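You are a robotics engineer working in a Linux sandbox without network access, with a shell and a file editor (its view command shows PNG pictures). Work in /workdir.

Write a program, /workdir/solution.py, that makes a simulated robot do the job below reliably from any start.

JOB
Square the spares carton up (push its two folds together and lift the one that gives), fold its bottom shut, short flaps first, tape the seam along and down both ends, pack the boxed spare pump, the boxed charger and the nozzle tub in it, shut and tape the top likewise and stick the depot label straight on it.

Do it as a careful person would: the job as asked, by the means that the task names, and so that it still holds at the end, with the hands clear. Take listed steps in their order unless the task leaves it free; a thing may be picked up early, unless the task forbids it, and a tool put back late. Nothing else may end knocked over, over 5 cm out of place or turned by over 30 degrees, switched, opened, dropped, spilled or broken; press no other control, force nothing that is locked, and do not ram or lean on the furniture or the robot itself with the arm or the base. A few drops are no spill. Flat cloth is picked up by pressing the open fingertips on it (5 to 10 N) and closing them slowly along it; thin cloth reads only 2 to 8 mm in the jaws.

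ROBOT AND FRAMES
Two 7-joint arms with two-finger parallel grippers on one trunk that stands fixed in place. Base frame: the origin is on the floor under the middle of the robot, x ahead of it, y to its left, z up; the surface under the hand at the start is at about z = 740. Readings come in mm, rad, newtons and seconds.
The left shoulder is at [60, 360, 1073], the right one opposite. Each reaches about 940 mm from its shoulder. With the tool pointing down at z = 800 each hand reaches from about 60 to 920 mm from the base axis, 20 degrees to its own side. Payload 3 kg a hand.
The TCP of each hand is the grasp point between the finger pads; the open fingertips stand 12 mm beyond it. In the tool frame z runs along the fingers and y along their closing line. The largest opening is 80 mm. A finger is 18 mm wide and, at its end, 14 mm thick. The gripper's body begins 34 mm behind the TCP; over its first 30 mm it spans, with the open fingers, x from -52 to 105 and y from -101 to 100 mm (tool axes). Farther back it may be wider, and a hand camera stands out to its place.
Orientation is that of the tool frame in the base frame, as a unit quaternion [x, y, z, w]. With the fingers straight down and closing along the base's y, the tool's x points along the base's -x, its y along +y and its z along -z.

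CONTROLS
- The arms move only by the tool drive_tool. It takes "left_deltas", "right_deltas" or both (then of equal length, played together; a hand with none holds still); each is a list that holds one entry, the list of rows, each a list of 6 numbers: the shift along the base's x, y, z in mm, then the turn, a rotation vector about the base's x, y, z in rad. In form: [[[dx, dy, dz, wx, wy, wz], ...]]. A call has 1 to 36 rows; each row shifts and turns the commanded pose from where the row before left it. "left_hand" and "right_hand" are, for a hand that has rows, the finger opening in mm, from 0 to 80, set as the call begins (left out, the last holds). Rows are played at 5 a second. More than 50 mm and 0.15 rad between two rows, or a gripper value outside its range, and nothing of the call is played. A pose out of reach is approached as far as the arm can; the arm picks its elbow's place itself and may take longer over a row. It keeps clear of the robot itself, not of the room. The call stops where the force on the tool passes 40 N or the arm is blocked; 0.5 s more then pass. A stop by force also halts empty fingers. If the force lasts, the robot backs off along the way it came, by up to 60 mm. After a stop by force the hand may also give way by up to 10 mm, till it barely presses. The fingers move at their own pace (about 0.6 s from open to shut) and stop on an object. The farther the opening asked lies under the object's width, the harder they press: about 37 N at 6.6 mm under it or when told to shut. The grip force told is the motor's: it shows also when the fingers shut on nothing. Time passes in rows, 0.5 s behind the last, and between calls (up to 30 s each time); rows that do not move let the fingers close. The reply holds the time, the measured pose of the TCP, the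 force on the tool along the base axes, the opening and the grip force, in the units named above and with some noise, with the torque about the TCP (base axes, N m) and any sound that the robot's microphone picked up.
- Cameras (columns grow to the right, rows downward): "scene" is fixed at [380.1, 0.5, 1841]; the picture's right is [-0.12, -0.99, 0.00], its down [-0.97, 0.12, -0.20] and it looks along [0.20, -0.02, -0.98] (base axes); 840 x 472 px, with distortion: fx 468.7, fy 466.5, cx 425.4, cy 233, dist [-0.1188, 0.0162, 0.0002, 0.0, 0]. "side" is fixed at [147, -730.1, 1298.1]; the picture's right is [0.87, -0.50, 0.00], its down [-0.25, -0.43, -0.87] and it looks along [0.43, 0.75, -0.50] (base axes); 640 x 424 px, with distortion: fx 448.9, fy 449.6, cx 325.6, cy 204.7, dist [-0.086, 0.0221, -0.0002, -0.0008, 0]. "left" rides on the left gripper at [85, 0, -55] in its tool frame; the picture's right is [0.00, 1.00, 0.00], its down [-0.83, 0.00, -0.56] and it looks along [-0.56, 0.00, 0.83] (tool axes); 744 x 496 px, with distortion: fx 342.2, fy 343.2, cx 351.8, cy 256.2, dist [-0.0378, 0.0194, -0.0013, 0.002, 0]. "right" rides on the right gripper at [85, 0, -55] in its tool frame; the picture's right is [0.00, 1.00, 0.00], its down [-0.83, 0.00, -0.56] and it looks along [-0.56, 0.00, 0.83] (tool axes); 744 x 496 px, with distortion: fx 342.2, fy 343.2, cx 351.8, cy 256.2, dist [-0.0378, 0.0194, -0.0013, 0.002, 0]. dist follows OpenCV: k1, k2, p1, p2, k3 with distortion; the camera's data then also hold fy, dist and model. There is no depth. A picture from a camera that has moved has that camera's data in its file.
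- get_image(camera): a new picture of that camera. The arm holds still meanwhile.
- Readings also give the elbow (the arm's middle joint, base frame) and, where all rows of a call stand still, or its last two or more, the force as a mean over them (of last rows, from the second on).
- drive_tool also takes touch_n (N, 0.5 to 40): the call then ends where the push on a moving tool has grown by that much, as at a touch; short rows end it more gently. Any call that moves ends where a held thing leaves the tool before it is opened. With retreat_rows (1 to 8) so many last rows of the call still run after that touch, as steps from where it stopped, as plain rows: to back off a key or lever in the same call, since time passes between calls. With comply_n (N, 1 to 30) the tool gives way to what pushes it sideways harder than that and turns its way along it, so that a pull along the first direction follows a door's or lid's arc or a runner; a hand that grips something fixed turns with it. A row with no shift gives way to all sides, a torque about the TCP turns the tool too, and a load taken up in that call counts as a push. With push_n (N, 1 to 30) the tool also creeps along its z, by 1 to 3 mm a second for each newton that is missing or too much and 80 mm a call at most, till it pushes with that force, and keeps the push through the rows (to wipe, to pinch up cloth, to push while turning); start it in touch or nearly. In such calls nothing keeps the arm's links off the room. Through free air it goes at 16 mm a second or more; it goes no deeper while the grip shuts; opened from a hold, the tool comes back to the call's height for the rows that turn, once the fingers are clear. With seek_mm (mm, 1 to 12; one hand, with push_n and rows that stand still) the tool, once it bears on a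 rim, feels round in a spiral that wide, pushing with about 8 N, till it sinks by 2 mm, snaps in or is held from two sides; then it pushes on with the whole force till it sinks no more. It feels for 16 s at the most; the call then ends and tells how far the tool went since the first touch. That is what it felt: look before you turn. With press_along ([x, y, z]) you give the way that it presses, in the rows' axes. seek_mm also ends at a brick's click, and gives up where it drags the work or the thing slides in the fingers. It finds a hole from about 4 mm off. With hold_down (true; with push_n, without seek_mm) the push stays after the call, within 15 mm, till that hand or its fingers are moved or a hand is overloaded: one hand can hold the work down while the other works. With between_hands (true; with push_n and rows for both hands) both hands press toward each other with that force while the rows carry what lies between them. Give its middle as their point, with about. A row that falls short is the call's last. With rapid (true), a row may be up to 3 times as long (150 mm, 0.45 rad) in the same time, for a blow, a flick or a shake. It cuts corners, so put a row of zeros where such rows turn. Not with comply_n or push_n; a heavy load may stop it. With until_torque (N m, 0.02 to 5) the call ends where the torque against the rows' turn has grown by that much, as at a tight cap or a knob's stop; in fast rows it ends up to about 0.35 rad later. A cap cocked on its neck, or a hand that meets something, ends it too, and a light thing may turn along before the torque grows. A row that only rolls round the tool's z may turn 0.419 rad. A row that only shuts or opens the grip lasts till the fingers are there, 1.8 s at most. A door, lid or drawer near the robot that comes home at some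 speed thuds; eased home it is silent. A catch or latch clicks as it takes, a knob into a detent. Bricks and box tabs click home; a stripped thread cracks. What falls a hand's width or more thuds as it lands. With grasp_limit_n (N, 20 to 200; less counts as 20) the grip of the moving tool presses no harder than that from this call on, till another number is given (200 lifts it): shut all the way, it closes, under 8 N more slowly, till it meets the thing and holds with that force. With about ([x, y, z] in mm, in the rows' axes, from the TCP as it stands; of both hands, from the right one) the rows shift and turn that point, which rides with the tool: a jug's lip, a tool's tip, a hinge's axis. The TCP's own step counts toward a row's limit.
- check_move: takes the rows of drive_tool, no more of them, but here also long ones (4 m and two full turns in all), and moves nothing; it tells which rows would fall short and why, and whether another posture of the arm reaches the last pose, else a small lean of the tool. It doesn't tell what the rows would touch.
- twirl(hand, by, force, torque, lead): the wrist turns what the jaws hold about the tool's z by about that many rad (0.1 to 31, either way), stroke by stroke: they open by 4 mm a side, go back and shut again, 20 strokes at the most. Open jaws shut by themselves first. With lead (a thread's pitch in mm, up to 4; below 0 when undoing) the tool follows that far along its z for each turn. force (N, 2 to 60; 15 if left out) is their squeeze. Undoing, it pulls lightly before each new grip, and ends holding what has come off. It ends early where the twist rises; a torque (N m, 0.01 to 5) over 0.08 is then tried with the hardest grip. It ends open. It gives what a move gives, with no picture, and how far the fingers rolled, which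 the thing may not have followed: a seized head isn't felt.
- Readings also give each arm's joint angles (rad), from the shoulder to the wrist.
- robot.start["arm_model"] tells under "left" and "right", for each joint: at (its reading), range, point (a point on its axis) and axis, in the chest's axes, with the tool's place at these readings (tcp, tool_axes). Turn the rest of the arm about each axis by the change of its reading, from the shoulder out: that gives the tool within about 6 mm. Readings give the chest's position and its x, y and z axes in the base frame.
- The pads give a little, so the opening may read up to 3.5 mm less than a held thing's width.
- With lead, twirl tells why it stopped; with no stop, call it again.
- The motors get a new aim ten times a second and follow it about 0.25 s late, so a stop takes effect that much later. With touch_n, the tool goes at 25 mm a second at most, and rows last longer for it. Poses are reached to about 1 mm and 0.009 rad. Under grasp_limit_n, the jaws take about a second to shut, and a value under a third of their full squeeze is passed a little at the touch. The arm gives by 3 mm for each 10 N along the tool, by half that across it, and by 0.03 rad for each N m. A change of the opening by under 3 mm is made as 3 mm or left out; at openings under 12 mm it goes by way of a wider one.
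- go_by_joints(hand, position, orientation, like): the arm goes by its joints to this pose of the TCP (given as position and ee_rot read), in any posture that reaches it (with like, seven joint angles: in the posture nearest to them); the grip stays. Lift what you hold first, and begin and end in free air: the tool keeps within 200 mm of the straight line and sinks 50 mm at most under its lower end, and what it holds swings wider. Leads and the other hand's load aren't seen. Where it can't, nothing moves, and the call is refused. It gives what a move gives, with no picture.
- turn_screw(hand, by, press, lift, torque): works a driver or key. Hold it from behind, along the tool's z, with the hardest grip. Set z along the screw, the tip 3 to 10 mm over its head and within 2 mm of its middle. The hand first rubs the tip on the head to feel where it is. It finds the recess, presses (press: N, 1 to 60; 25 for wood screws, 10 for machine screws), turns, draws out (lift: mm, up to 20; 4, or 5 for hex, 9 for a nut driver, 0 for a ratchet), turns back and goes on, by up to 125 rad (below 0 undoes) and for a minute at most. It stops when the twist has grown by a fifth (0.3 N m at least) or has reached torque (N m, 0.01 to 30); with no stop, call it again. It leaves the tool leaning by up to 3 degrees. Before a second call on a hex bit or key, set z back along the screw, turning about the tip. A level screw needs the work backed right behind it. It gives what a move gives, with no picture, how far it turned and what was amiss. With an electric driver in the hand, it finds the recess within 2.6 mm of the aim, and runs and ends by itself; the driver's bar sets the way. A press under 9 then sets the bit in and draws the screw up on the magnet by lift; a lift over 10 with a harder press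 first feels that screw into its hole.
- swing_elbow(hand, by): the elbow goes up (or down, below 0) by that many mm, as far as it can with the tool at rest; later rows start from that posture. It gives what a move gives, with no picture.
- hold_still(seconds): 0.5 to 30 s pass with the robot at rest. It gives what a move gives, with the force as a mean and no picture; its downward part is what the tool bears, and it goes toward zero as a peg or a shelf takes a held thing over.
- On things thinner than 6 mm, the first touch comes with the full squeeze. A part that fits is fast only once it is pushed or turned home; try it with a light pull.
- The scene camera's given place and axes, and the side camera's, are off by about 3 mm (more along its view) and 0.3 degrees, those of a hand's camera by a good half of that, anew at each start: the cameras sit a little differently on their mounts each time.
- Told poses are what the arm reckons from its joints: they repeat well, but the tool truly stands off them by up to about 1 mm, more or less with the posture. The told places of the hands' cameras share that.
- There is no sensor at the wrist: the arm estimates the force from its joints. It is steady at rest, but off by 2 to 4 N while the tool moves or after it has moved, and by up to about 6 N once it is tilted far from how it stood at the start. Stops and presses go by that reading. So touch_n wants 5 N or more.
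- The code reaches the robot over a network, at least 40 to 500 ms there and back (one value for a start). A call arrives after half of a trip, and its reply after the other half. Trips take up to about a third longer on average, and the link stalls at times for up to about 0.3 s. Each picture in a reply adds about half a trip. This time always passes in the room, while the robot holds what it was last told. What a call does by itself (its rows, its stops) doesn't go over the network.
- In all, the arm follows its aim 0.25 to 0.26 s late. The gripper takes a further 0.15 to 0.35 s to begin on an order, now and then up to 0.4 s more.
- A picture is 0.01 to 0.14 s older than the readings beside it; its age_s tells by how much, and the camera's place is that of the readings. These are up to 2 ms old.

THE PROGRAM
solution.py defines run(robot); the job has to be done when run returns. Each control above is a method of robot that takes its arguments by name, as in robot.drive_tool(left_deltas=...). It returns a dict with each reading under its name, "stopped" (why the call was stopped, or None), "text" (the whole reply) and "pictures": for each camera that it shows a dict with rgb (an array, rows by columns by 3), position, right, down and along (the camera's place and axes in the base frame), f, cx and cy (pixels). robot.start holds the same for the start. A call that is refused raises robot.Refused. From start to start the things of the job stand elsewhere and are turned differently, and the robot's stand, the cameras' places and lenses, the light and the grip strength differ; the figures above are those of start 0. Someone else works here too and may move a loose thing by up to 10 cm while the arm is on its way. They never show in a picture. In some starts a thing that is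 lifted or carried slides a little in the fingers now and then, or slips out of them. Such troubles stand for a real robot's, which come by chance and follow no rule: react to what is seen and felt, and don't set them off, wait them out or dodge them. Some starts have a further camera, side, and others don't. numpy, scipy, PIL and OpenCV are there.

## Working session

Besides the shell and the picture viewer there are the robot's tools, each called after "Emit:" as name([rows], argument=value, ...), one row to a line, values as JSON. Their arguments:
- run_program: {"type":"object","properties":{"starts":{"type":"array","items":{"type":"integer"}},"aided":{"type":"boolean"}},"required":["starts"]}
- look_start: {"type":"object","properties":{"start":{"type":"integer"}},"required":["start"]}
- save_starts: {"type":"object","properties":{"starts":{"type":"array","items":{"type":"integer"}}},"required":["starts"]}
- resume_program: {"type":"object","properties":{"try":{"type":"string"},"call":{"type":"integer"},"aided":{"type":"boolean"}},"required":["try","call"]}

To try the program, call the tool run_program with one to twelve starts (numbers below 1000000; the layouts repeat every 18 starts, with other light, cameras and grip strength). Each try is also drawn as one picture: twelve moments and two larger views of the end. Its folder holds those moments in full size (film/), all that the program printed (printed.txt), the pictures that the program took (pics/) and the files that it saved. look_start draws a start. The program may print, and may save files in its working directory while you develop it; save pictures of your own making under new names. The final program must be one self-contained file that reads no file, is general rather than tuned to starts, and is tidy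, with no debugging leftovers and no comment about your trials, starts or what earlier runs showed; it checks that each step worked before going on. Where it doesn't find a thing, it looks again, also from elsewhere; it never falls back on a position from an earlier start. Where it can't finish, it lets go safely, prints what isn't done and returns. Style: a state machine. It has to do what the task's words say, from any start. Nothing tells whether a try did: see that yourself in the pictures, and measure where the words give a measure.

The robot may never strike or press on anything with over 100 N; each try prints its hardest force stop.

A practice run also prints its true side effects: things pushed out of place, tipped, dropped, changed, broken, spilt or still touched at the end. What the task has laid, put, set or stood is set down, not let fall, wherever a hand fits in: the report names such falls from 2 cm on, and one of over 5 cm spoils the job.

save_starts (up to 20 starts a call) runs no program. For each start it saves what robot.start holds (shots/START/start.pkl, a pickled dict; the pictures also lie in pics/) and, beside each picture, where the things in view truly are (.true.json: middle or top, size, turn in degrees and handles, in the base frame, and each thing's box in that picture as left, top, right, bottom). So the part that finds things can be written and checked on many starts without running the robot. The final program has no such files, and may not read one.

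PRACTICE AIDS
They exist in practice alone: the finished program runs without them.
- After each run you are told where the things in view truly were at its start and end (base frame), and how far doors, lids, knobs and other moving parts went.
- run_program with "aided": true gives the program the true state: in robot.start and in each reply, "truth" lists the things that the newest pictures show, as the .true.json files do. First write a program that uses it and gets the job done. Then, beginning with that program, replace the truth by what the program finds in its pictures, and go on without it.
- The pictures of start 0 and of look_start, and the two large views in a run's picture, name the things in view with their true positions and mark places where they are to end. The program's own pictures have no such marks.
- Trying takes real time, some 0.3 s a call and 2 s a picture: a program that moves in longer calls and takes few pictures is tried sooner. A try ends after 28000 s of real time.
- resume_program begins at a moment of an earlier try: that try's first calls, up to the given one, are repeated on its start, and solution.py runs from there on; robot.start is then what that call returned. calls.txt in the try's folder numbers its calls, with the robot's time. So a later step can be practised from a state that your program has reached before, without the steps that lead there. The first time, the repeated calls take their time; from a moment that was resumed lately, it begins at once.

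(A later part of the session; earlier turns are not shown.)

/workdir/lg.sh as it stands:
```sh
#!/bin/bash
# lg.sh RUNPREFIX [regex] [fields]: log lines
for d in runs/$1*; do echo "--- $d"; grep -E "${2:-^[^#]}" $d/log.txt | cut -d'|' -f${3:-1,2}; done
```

```bash
cd /workdir; ./lg.sh 048; wc -l src/*.py
```

```text
--- runs/048_start32
== 0 survey call 0 grip 0.1
  > mount_error  [ 1.8 -1.   0.2] 0.2s
  > mount_error  [-2.2  1.5  0.8] 0.2s
  > find_table_edge carton 368.00 ('(560,-165,742)', -90.0) 0.0s
  > fit_lying carton S(559.0,-165.0,-90.2) 1.46 ('(560,-165,742)', -90.0) 0.1s
  > find_thing label S(689.1,84.8,0.0) ('(690,85,815)', -90.0) 2.4s
  > find_thing gun S(588.7,-605.8,11.0) 0.2s
  > find_thing tub S(796.1,-186.0,0.0) ('(796,-187,759)', -113.0) 0.0s
  > find_thing pump S(513.5,213.7,6.0) ('(515,214,763)', 6.0) 2.4s
  > find_thing charger S(453.6,34.5,-82.0) ('(455,34,759)', 98.0) 2.3s
== 1 arrange call 2 grip 0.1
  > fit_lying carton S(559.0,-164.5,-90.1) 2.09 ('(560,-165,742)', -90.0) 0.1s
  > plan_flat  S(493.6,-215.2,-90.0) S(491.8,-216.8,-90.0) S(489.9,-218.4,-90.0) S(488.0,-220.0,-90.0) 1.8s
  > fit_lying carton S(496.4,-217.9,-90.5) 1.74 ('(498,-218,742)', -91.0) 0.1s
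== 2 fetch_tub call 8 grip 0.0
  > plan_standing  S(520.0,-170.0,-90.0) 1.0s
== 3 square_up call 8 grip 0.0
  > fit_lying carton S(496.4,-217.3,-90.5) 1.74 ('(498,-218,742)', -91.0) 0.1s
  > fit_lying carton S(495.1,-217.7,-90.4) 11.90 ('(496,-218,742)', -90.0) 0.1s
  > fit_lying carton S(496.1,-211.1,-90.2) 55.67 ('(497,-210,742)', -90.0) 0.1s
== 4 stand_up call 24 grip 0.1
  > plan_standing  S(520.0,-230.0,-90.0) 1.6s
  > fit_standing carton S(520.3,-229.7,-89.8) [0.1 0.2 1.1] ('(434,-230,876)', -90.0) 0.4s
== 5 fold call 37 grip 0.1
!TROUBLE fold the left hand fell short by 122 mm
!END the left hand fell short by 122 mm
  203 src/p1_geom.py
  246 src/p2_see.py
  108 src/p3_arms.py
  280 src/p4_plan.py
  483 src/p5_job.py
   88 src/tail.py
  132 src/x_base.py
   13 src/x_tape.py
 1553 total
```

```bash
cd /workdir; cat src/p1_geom.py src/p3_arms.py
```

```text
"""Square up, tape, pack, close and label the spares carton with two arms.

Lengths are in mm and angles in degrees; heights count from the table top.
A pose is a pair (position, rotation matrix) of a tool in the base frame.
"""
from dataclasses import dataclass, replace
from enum import Enum, auto
from itertools import product

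import cv2
import numpy as np
from scipy.optimize import minimize
from scipy.spatial.transform import Rotation

# ---------------------------------------------------------------- geometry

TABLE = 740.0
AHEAD, LEFTWARD, UP = np.eye(3)
HANDS = ("left", "right")
SIDE = {"left": -1, "right": 1}


def vec(*values):
    return np.array(values, float)


def norm(v):
    return float(np.linalg.norm(v))


def unit(v):
    return np.asarray(v, float) / norm(v)


def cos(angle):
    return np.cos(np.radians(angle))


def sin(angle):
    return np.sin(np.radians(angle))


def wrap(angle, period=360):
    return (angle + period / 2) % period - period / 2


def turn(axis, angle):
    return Rotation.from_rotvec(unit(axis) * np.radians(angle)).as_matrix()


def frame(z, x):
    """Tool axes with the fingers along z and the camera's side toward x."""
    z = unit(z)
    x = unit(x - z * (x @ z))
    return np.column_stack([x, np.cross(z, x), z])


def downward(yaw=0, pitch=0):
    """Fingers down, the camera behind the heading; a pitch over 0 lifts the camera."""
    return turn(UP, yaw) @ turn(LEFTWARD, pitch) @ frame(-UP, -AHEAD)


def pose_with(point, axes, tool_point):
    """The pose with these axes that brings a point of the tool to a point of the room."""
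    return point - axes @ vec(*tool_point), axes


def shifted(pose, shift):
    return pose[0] + shift, pose[1]


def cuboid(xs, ys, zs):
    return np.array(list(product(xs, ys, zs)), float)


def drum(x, y, radius, zs):
    return np.array([(x + radius * cos(a), y + radius * sin(a), z)
                     for a in range(0, 360, 15) for z in zs])


@dataclass(frozen=True)
class Spot:
    """A place on the table with a heading u; v points to the left of u."""
    x: float
    y: float
    yaw: float = 0.0

    @property
    def u(self):
        return vec(cos(self.yaw), sin(self.yaw), 0)

    @property
    def v(self):
        return vec(-sin(self.yaw), cos(self.yaw), 0)

    @property
    def axes(self):
        return np.column_stack([self.u, self.v, UP])

    def at(self, a=0.0, b=0.0, height=0.0):
        return vec(self.x, self.y, TABLE + height) + self.u * a + self.v * b

    def moved(self, a=0.0, b=0.0, yaw=0.0):
        return Spot(*self.at(a, b)[:2], self.yaw + yaw)

    def toward(self, other, share):
        return Spot(self.x + (other.x - self.x) * share, self.y + (other.y - self.y) * share,
                    self.yaw + (other.yaw - self.yaw) * share)

    def distance(self, other):
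        return norm(self.at() - other.at())

    def to_room(self, points):
        return self.at() + points @ self.axes.T

    def to_own(self, points):
        return (points - self.at()) @ self.axes


# ---------------------------------------------------------------- the things

HALF_LENGTH, HALF_WIDTH, WALL, FLAP = 123.5, 88.5, 101.0, 85.0
BOXES = {"pump": (110, 52, 46), "charger": (92, 48, 38), "tub": (49, 49, 38),
         "label": (114, 76, 75)}

GUN_LEVEL = 29.0
GUN_HANDLE = cuboid((-153, -25), (-26, -5), (-14, 15))
GUN_HUB = drum(35, 10, 37, (25,))
GUN_ROLL = drum(35, 10, 55, (-24, 24))
GUN_ROLLER = vec(141, -50.5, 0)
GUN_GRIP = vec(-44, -15.5, -3), downward(pitch=-17)


def lying_panels(spot, shear):
    """The four sides of the carton lying on the wall whose middle is the spot."""
    a, rise = 172 * cos(shear), 7 + 168 * sin(shear)
    half = 119.5 + 4 * sin(shear)
    folds = [(-half, 1), (half, 1), (half + a, rise), (a - half, rise)]
    return [spot.to_room(np.array([(a, b, z) for a, z in (folds[i - 1], folds[i])
                                   for b in (-135, 135)])) for i in range(4)]


def standing_panels(spot, rim, short=0.0, near=0.0, far=0.0, skew=0.0):
    """Body and upper flaps of the standing carton; a flap's angle is 0 open and 90 shut."""
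    a, b = HALF_LENGTH, HALF_WIDTH
    parts = [cuboid((-a, a), (-b, b), (0, rim))]
    for s, long in ((-1, near), (1, far)):
        parts.append(np.array([(x, s * (b - r * sin(long)), rim + r * cos(long))
                               for x in (4 - a, a - 4) for r in (0, FLAP)]))
        parts.append(np.array([(s * (a - r * sin(short)), y, rim - 4 + r * cos(short))
                               for y in (6 - b, b - 6) for r in (0, FLAP)]))
    shear = np.array([[1, 0, 0], [sin(skew), 1, 0], [0, 0, 1]])
    return [spot.to_room(part @ shear) for part in parts]


def gun_parts(spot):
    """The red parts of the tape gun as it lies on the table."""
    return [spot.to_room(part + UP * GUN_LEVEL) for part in (GUN_HANDLE, GUN_HUB)]


# ---------------------------------------------------------------- the robot's shape

SHOULDER = {"left": vec(60, 360, 1073), "right": vec(60, -360, 1073)}
UPPER_ARM, FOREARM, REACH = 327.0, 393.0, 708.0
HAND_BALLS = np.array(
    [(0, y, -51, 17) for y in range(-84, 85, 21)] + [(0, y, -76, 24) for y in range(-77, 78, 22)]
    + [(0, 0, z, 47) for z in (-130, -160, -195, -240)]
    + [(0, 70, -115, 25), (-38, 0, -58, 17), (-38, 0, -68, 17), (90, 0, -63, 21), (60, 0, -85, 12)],
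    float)


def arm_joints(hand, pose):
    """Wrist and elbow of an arm at this pose, reckoned with the elbow up."""
    shoulder, z = SHOULDER[hand], pose[1][:, 2]
    wrist = flange = pose[0] - 207 * z
    for _ in range(3):
        span = min(norm(wrist - shoulder), UPPER_ARM + FOREARM - 1)
        along = unit(wrist - shoulder)
        foot = (UPPER_ARM ** 2 - FOREARM ** 2 + span ** 2) / (2 * span)
        lift = np.sqrt(max(UPPER_ARM ** 2 - foot ** 2, 0))
        elbow = shoulder + along * foot + frame(along, UP)[:, 0] * lift
        wrist = flange + 88 * frame(z, (elbow + shoulder) / 2 - flange)[:, 0]
    return wrist, elbow


def spare_reach(hand, pose):
    return REACH - norm(arm_joints(hand, pose)[0] - SHOULDER[hand])


def arm_balls(hand, pose, opening):
    """Balls (x, y, z, radius) that fill the fingers, the hand and the forearm."""
    fingers = [(0, s * (opening / 2 + out), z, 9)
               for s in (-1, 1) for out, z in ((7, 3), (10, -12), (25, -28))]
    balls = np.vstack([HAND_BALLS, fingers])
    balls[:, :3] = pose[0] + balls[:, :3] @ pose[1].T
    wrist, elbow = arm_joints(hand, pose)
    back = unit(elbow - wrist)
    aside = unit(np.cross(wrist - pose[0], pose[1][:, 2]))
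    forearm = [(*(wrist + aside * a + back * b), r) for a, b, r in (
        (0, 0, 50), (80, 0, 52), (90, 80, 30), (52, 180, 42), (0, 220, 60), (0, 300, 60))]
    return np.vstack([balls, forearm])


# ---------------------------------------------------------------- moving

class Trouble(Exception):
    """A step did not go as it should."""


class Arms:
    """Drives the hands to absolute poses and keeps the latest readings."""

    def __init__(self, robot):
        self.robot = robot
        self.reply = robot.start
        self.heard = ""
        self.mount = {}
        self.aim = {}
        self.settle(*HANDS)

    def pose(self, hand):
        return (vec(*self.reply[hand + "_position"]),
                Rotation.from_quat(self.reply[hand + "_ee_rot"]).as_matrix())

    def force(self, hand):
        return vec(*self.reply[hand + "_contact_force"])

    def width(self, hand):
        return self.reply[hand + "_gripper_width"]

    def settle(self, *hands):
        """Take the measured poses for the commanded ones."""
        self.aim.update({hand: self.pose(hand) for hand in hands})

    def call(self, control, **arguments):
        try:
            self.reply = getattr(self.robot, control)(**arguments)
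        except self.robot.Refused as refusal:
            raise Trouble(f"{control} was refused: {refusal}") from refusal
        self.heard += "".join(line for line in self.reply["text"].splitlines() if "heard" in line)
        if self.reply["stopped"]:
            self.settle(*HANDS)
            raise Trouble(self.reply["stopped"])

    def move(self, left=None, right=None, step=35, swing=0.08, **options):
        """Take the hands together to a pose, or through lists of poses."""
        paths = {hand: path if isinstance(path, list) else [path]
                 for hand, path in zip(HANDS, (left, right)) if path is not None}
        rows = {hand: [] for hand in paths}
        for index in range(max(map(len, paths.values()))):
            legs = {}
            for hand, path in paths.items():
                start, self.aim[hand] = self.aim[hand], path[min(index, len(path) - 1)]
                legs[hand] = np.r_[self.aim[hand][0] - start[0],
                                   Rotation.from_matrix(self.aim[hand][1] @ start[1].T).as_rotvec()]
            count = 1 + int(max(max(norm(leg[:3]) / step, norm(leg[3:]) / swing)
                                for leg in legs.values()))
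            for hand, leg in legs.items():
                rows[hand] += [(leg / count).tolist()] * count
        for first in range(0, max(map(len, rows.values())), 36):
            self.call("drive_tool", **options,
                      **{hand + "_deltas": [rows[hand][first:first + 36]] for hand in paths})
        for hand in paths:
            (place, axes), aim = self.pose(hand), self.aim[hand]
            if (norm(place - aim[0]) > 7 + 0.6 * norm(self.force(hand))
                    or Rotation.from_matrix(axes @ aim[1].T).magnitude() > 0.17):
                self.settle(hand)
                raise Trouble(f"the {hand} hand fell short by {norm(place - aim[0]):.0f} mm")

    def move_both(self, pairs, **options):
        self.move(*map(list, zip(*pairs)), **options)

    def move_one(self, hand, path, opening=None, **options):
        if opening is not None:
            options[hand + "_hand"] = float(opening)
        self.move(**{hand: path}, **options)

    def grip(self, hand, opening, limit=200):
        """Set the fingers and give the opening that they come to."""
        self.move_one(hand, self.aim[hand], opening, grasp_limit_n=limit)
        self.pause()
        return self.width(hand)

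    def pause(self):
        self.call("hold_still", seconds=0.5)

    def travel(self, hand, pose, posture):
        """Go by the joints, through free air, to a pose in the posture nearest to this one."""
        self.call("go_by_joints", hand=hand, position=pose[0].tolist(), like=list(posture),
                  orientation=Rotation.from_matrix(pose[1]).as_quat().tolist())
        self.aim[hand] = pose

    def look(self, hand):
        """A view from a hand's camera, with its own fingers and the other arm blanked out."""
        view = View(self.robot.get_image(camera=hand)["pictures"][hand])
        place, axes = self.pose(hand)
        if hand not in self.mount:
            self.mount[hand] = mount_error(view, (place, axes), self.width(hand))
        view.place += axes @ self.mount[hand]
        for s in (-1, 1):
            tip, knee, root = (cuboid((-x, x), s * (self.width(hand) / 2 + vec(*ys)), (z,))
                               for x, ys, z in ((11, (-1, 16), 13), (11, (-1, 24), -12),
                                                (16, (8, 50), -40)))
            view.hide([place + np.vstack(part) @ axes.T for part in ((tip, knee), (knee, root))])
        other = HANDS[hand == "left"]
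        cube = cuboid(*[(-1, 1)] * 3)
        view.hide([ball[:3] + ball[3] * cube
                   for ball in arm_balls(other, self.pose(other), self.width(other))])
        return view
```

```bash
cd /workdir; cat src/p4_plan.py
```

```text
# ---------------------------------------------------------------- poses of the hands

POSTURE_DOWN = (0.1, 0.0, 0.0, 2.1, 0.0, 1.0, 0.1)
POSTURE_FLIPPED = (0.2, 0.6, 0.0, 1.2, 0.0, 0.8, -3.0)
POSTURE_AT_END = {"left": (-0.16, 0.2, 0.45, 2.24, 1.6, 1.1, 0.6),
                  "right": (-0.02, 0.2, -0.13, 2.3, 1.35, 1.45, 0.5)}
POSTURE_OVER_GUN = (0.0, 0.17, -0.19, 2.25, 0.06, 0.43, 0.0)
POSTURE_TAPING = (0.3, -0.3, -0.2, 2.6, -2.3, 0.6, -0.9)

TALL_RIM, LOW_RIM = FLAP + WALL, WALL + 1


def survey_pose(x, y):
    return pose_with(vec(x, y, TABLE + 510), downward(pitch=25), (85, 0, -55))


def top_pose(hand, spot, a, height, lean=0, b=0, corner=0):
    """Fingertips down at a point, the camera outward; a lean over 0 tips the hand outward."""
    out = SIDE[hand] * spot.u
    return pose_with(spot.at(a, b, height), frame(-UP * cos(lean) - out * sin(lean), out),
                     (corner, 0, 12))


def fold_poses(spot, gap, height, lift=0):
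    """The hands at the two folds of the flat carton."""
    return (top_pose("left", spot, -121 - gap, height, corner=-9),
            top_pose("right", spot, 292 + gap, height + 1 + lift, lean=-12, corner=-9))


def backstop_pose(spot, shear, gap=0, height=2):
    """The left hand behind the left fold, giving room to the wall that rises there."""
    wall = -120 + (52 * cos(shear) - 3.5) / sin(shear)
    return top_pose("left", spot, min(-129, wall - 52) - gap, height)


def straddle_pose(spot, shear, out=0, up=0):
    """The right hand with its open fingers on both walls of the rising fold."""
    axes = frame(-UP * cos(15) - spot.u * sin(15), -spot.v)
    return pose_with(spot.at(117 + 170 * cos(shear) + out, 0, 170 * sin(shear) - 13.7 + up),
                     axes, (0, -40, 12))


def end_pose(hand, spot, out, height, b=0, lean=17):
    """Fingers pointing at the carton from this hand's end, the lower edge of their tips given."""
    s = SIDE[hand]
    return pose_with(spot.at(s * out, b, height),
                     frame(-s * spot.u * cos(lean) - UP * sin(lean), UP), (-9, 0, 12))


def clamp_poses(spot, height, roll, half, lean):
    """Both hands' fingertips half a span from a point, rolled about the line between them."""
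    side, edge = UP * cos(roll) + spot.v * sin(roll), 9 * np.sign(lean)
    return tuple(pose_with(spot.at(s * half, 0, height) + side * edge,
                           frame(-s * spot.u * cos(lean) - side * sin(lean), side), (edge, 0, 12))
                 for s in (-1, 1))


def sheared_clamp(spot, shear, gap, rise=0):
    """Both hands at the end walls of the lying carton."""
    slope = cos(shear) / sin(shear)
    return clamp_poses(spot.moved(131 * cos(shear) + 6.5 * slope, -4), 3 + 131 * sin(shear) + rise,
                       -45, 120 + 3.5 / sin(shear) + 25.5 * slope + gap, 14)


def stood_clamp(spot, gap, rise=0):
    """The same hold once the carton stands bottom up."""
    return clamp_poses(spot.moved(0, 45.5), 139.5 + rise, 45, HALF_LENGTH + gap, 14)


def turning_clamp(spot, height, roll, gap):
    return clamp_poses(spot, height, roll, HALF_LENGTH + gap, 14 * cos(roll))


def gun_grasp(spot):
    return spot.at(*GUN_GRIP[0]) + UP * GUN_LEVEL, spot.axes @ GUN_GRIP[1]


def gun_axes(spot, slant):
    """The gun on edge over the seam: level at a slant of 90 and nose down at 180."""
    return np.column_stack([UP * cos(slant) + spot.u * sin(slant),
                            UP * sin(slant) - spot.u * cos(slant), -spot.v])


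def taping_pose(spot, a, height, slant, grip=GUN_GRIP):
    """The right hand's pose that has the middle of the gun's roller at this point."""
    axes = gun_axes(spot, slant)
    return spot.at(a, 0, height) + axes @ (grip[0] - GUN_ROLLER), axes @ grip[1]


def pinch_pose(spot, a, height, dip, b=0):
    """Fingers dipping along the spot's heading, one above the other."""
    return spot.at(a, b, height), frame(spot.u * cos(dip) - UP * sin(dip), spot.v)


# ---------------------------------------------------------------- finding room

@dataclass(frozen=True)
class Block:
    """An upright block on the table, grown sideways by a radius."""
    spot: Spot
    half_length: float
    half_width: float
    height: float
    radius: float = 0.0

    def gap(self, balls):
        own = self.spot.to_own(balls[:, :3])
        beyond = abs(own[:, :2]) - (self.half_length, self.half_width)
        aside = (np.linalg.norm(np.maximum(beyond, 0), axis=1)
                 + np.minimum(beyond.max(axis=1), 0) - self.radius)
        above = own[:, 2] - self.height
        outside = np.hypot(np.maximum(aside, 0), np.maximum(above, 0))
        return float((outside + np.minimum(np.maximum(aside, above), 0) - balls[:, 3]).min())

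    def foot(self):
        """Balls along the block's foot line."""
        ring = [(a, b) for t in np.linspace(-1, 1, 9) for s in (-1, 1) for a, b in ((t, s), (s, t))]
        return np.array([(*self.spot.at(a * self.half_length, b * self.half_width), self.radius)
                         for a, b in ring])


def blocks_of(things, without=()):
    blocks = []
    for name, spot in things.items():
        if name in without:
            continue
        if name == "gun":
            blocks += [Block(spot.moved(-89, -15.5), 65, 11, 45),
                       Block(spot.moved(35, 10), 0, 0, 58, 55),
                       Block(spot.moved(105, -32, -27), 42, 0, 55, 16)]
        elif name == "tub":
            blocks.append(Block(spot, 0, 0, BOXES[name][2], BOXES[name][0] / 2))
        else:
            length, width, height = BOXES[name]
            blocks.append(Block(spot, length / 2, width / 2, height))
        if name == "label":
            blocks.append(Block(spot.moved(26), 59, 60, 76))
    return blocks


def flat_block(spot):
    return Block(spot.moved(85), 206, 136, 14)


def standing_block(spot, height):
    return Block(spot, HALF_LENGTH, HALF_WIDTH, height)


def leeway(blocks, hand, pose, opening):
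    """The lesser of an arm's gap to the blocks and its spare reach."""
    balls = arm_balls(hand, pose, opening)
    return min([block.gap(balls) for block in blocks] + [spare_reach(hand, pose)])


def pair_leeways(blocks, pairs, opening):
    return [leeway(blocks, hand, pose, opening) for pair in pairs for hand, pose in zip(HANDS, pair)]


def crowding(gaps, wanted=15):
    """A cost that grows as gaps shrink under the wanted size."""
    return float((np.maximum(wanted - np.array(gaps), 0) ** 2).sum())


def feet_of(blocks):
    return np.vstack([block.foot() for block in blocks])


def spots_around(x, y, xs, ys):
    return [Spot(x + dx, y + dy, -90) for dx in xs for dy in ys]


def work_x(edge):
    return max(edge + 112, 535)


def plan_flat(things, edge, start):
    """A path for the flat carton to a spot square to the robot, with room at both folds."""
    blocks = blocks_of(things)
    feet = feet_of(blocks)

    def flat_gap(spot):
        return replace(flat_block(spot), height=500).gap(feet)

    def goal_cost(spot):
        pairs = [fold_poses(spot, 12, 2), sheared_clamp(spot, 55, 20), sheared_clamp(spot, 90, 0),
                 (backstop_pose(spot, 90, 5), straddle_pose(spot, 10, 15, 6))]
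        return (crowding(pair_leeways(blocks, pairs, 50) + [flat_gap(spot) - 10])
                + 0.3 * abs(spot.x - work_x(edge) - 10) + 0.1 * abs(spot.y + 110))

    goal = min(spots_around(edge, -110, range(100, 201, 20), range(-140, 141, 10)), key=goal_cost)

    def path(via):
        return [a.toward(b, k / 8) for a, b in ((start, via), (via, goal)) for k in range(1, 9)]

    def path_cost(via):
        return (crowding([flat_gap(spot) for spot in path(via)])
                + 0.1 * (start.distance(via) + via.distance(goal)))

    vias = [Spot(x, (start.y + goal.y) / 2 + dy, start.toward(goal, share).yaw)
            for x in np.arange(edge + 90, max(start.x, goal.x) + 1, 15)
            for dy in range(-60, 61, 15) for share in (0.5, 0.25, 0.75, 0, 1)]
    return path(min(vias, key=path_cost))


def plan_standing(things, edge, rim):
    """Where the carton is to stand, bottom up or upright, with room for the work on it."""
    blocks = blocks_of(things)
    feet = feet_of(blocks)

    def cost(spot):
        carton = standing_block(spot, rim + 40)
        if rim == TALL_RIM:
            pairs = [hold for gap in (-7, 18) for hold in (
                stood_clamp(spot, gap), turning_clamp(spot, 111, -180, gap))]
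        else:
            pairs = [turning_clamp(spot, 76, 0, gap) for gap in (-7, 18)]
        pairs.append((top_pose("left", spot, 50, rim + 100, lean=8),
                      taping_pose(spot, -140, rim - 58, 118)))
        gaps = pair_leeways(blocks, pairs, 60) + [
            carton.gap(feet) - 15, leeway([carton], "right", gun_grasp(things["gun"]), 50) - 80]
        return crowding(gaps) + 0.5 * abs(spot.x - work_x(edge)) + 0.2 * abs(spot.y + 130)

    return min(spots_around(edge, -130, range(107, 190, 15), range(-130, 131, 10)), key=cost)


@dataclass(frozen=True)
class Grasp:
    """A way to take a thing: the hand's heading, and how far ahead of its middle it is held."""
    hand: str
    pose: tuple
    gap: float = 0.0
    yaw: float = 0.0
    along: float = 0.0


def plan_grasp(name, spot, blocks):
    """The best way to take an item from above, so that it can be lifted into the carton."""
    ways = []
    yaws, alongs, rolls = (((spot.yaw, spot.yaw + 180), (0, 8, 16, -6), (0, -12, 12))
                           if name != "tub" else (range(0, 360, 20), (0,), (0,)))
    for hand, yaw, along, roll in product(HANDS, yaws, alongs, rolls):
        easy = 60 * SIDE[hand]
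        heading = replace(spot, yaw=wrap(yaw - easy) + easy)
        if abs(heading.yaw - easy) < 135:
            pose = (heading.at(along, 0, BOXES[name][2] - 6),
                    turn(heading.u, roll) @ downward(heading.yaw, 8))
            gap = min(leeway(blocks, hand, pose, 76), spare_reach(hand, shifted(pose, UP * 210)) + 10)
            cost = (crowding([gap], 20) + 0.05 * abs(heading.yaw) + 2 * abs(along) + 8 * abs(roll)
                    + 30 * (SIDE[hand] * (spot.y + 60) > 0))
            ways.append((cost, Grasp(hand, pose, gap, heading.yaw, along)))
    return min(ways, key=lambda way: way[0])[1]


def plan_far_grasp(spot, blocks):
    """The best way to take the tub with the arm stretched out."""
    ways = []
    for hand, tilt, slew, roll, short in product(HANDS, (20, 32, 45), (0, -10, 10, -25, 25),
                                                 (0, -12, 12), (0, 6, 11)):
        out = turn(UP, slew) @ unit((spot.at() - SHOULDER[hand]) * (1, 1, 0))
        pose = (spot.at(height=28) - out * short,
                turn(out, roll) @ frame(out * sin(tilt) - UP * cos(tilt), out))
        gaps = [leeway(blocks, hand, pose, 72), spare_reach(hand, pose)]
        ways.append((crowding(gaps) + 0.2 * (tilt + abs(slew)) + 2 * abs(roll) + 2 * short,
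                     Grasp(hand, pose)))
    return min(ways, key=lambda way: way[0])[1]


def plan_tub_spot(tub, blocks, avoid):
    """The free spot nearest to the tub from which it can be packed with ease."""
    spots = [Spot(tub.x + dx, tub.y + dy) for dx in range(-300, 1, 25) for dy in range(-400, 301, 25)]
    for spot in sorted(spots, key=tub.distance):
        way = np.array([(*tub.toward(spot, k / 10).at(height=40), 25) for k in range(2, 11)])
        foot = np.array([(*spot.at(), 25)])
        if (min(block.gap(foot) for block in blocks + avoid) > 25
                and min(block.gap(way) for block in blocks) > 5
                and plan_grasp("tub", spot, blocks).gap > 20):
            return spot
    return None
```

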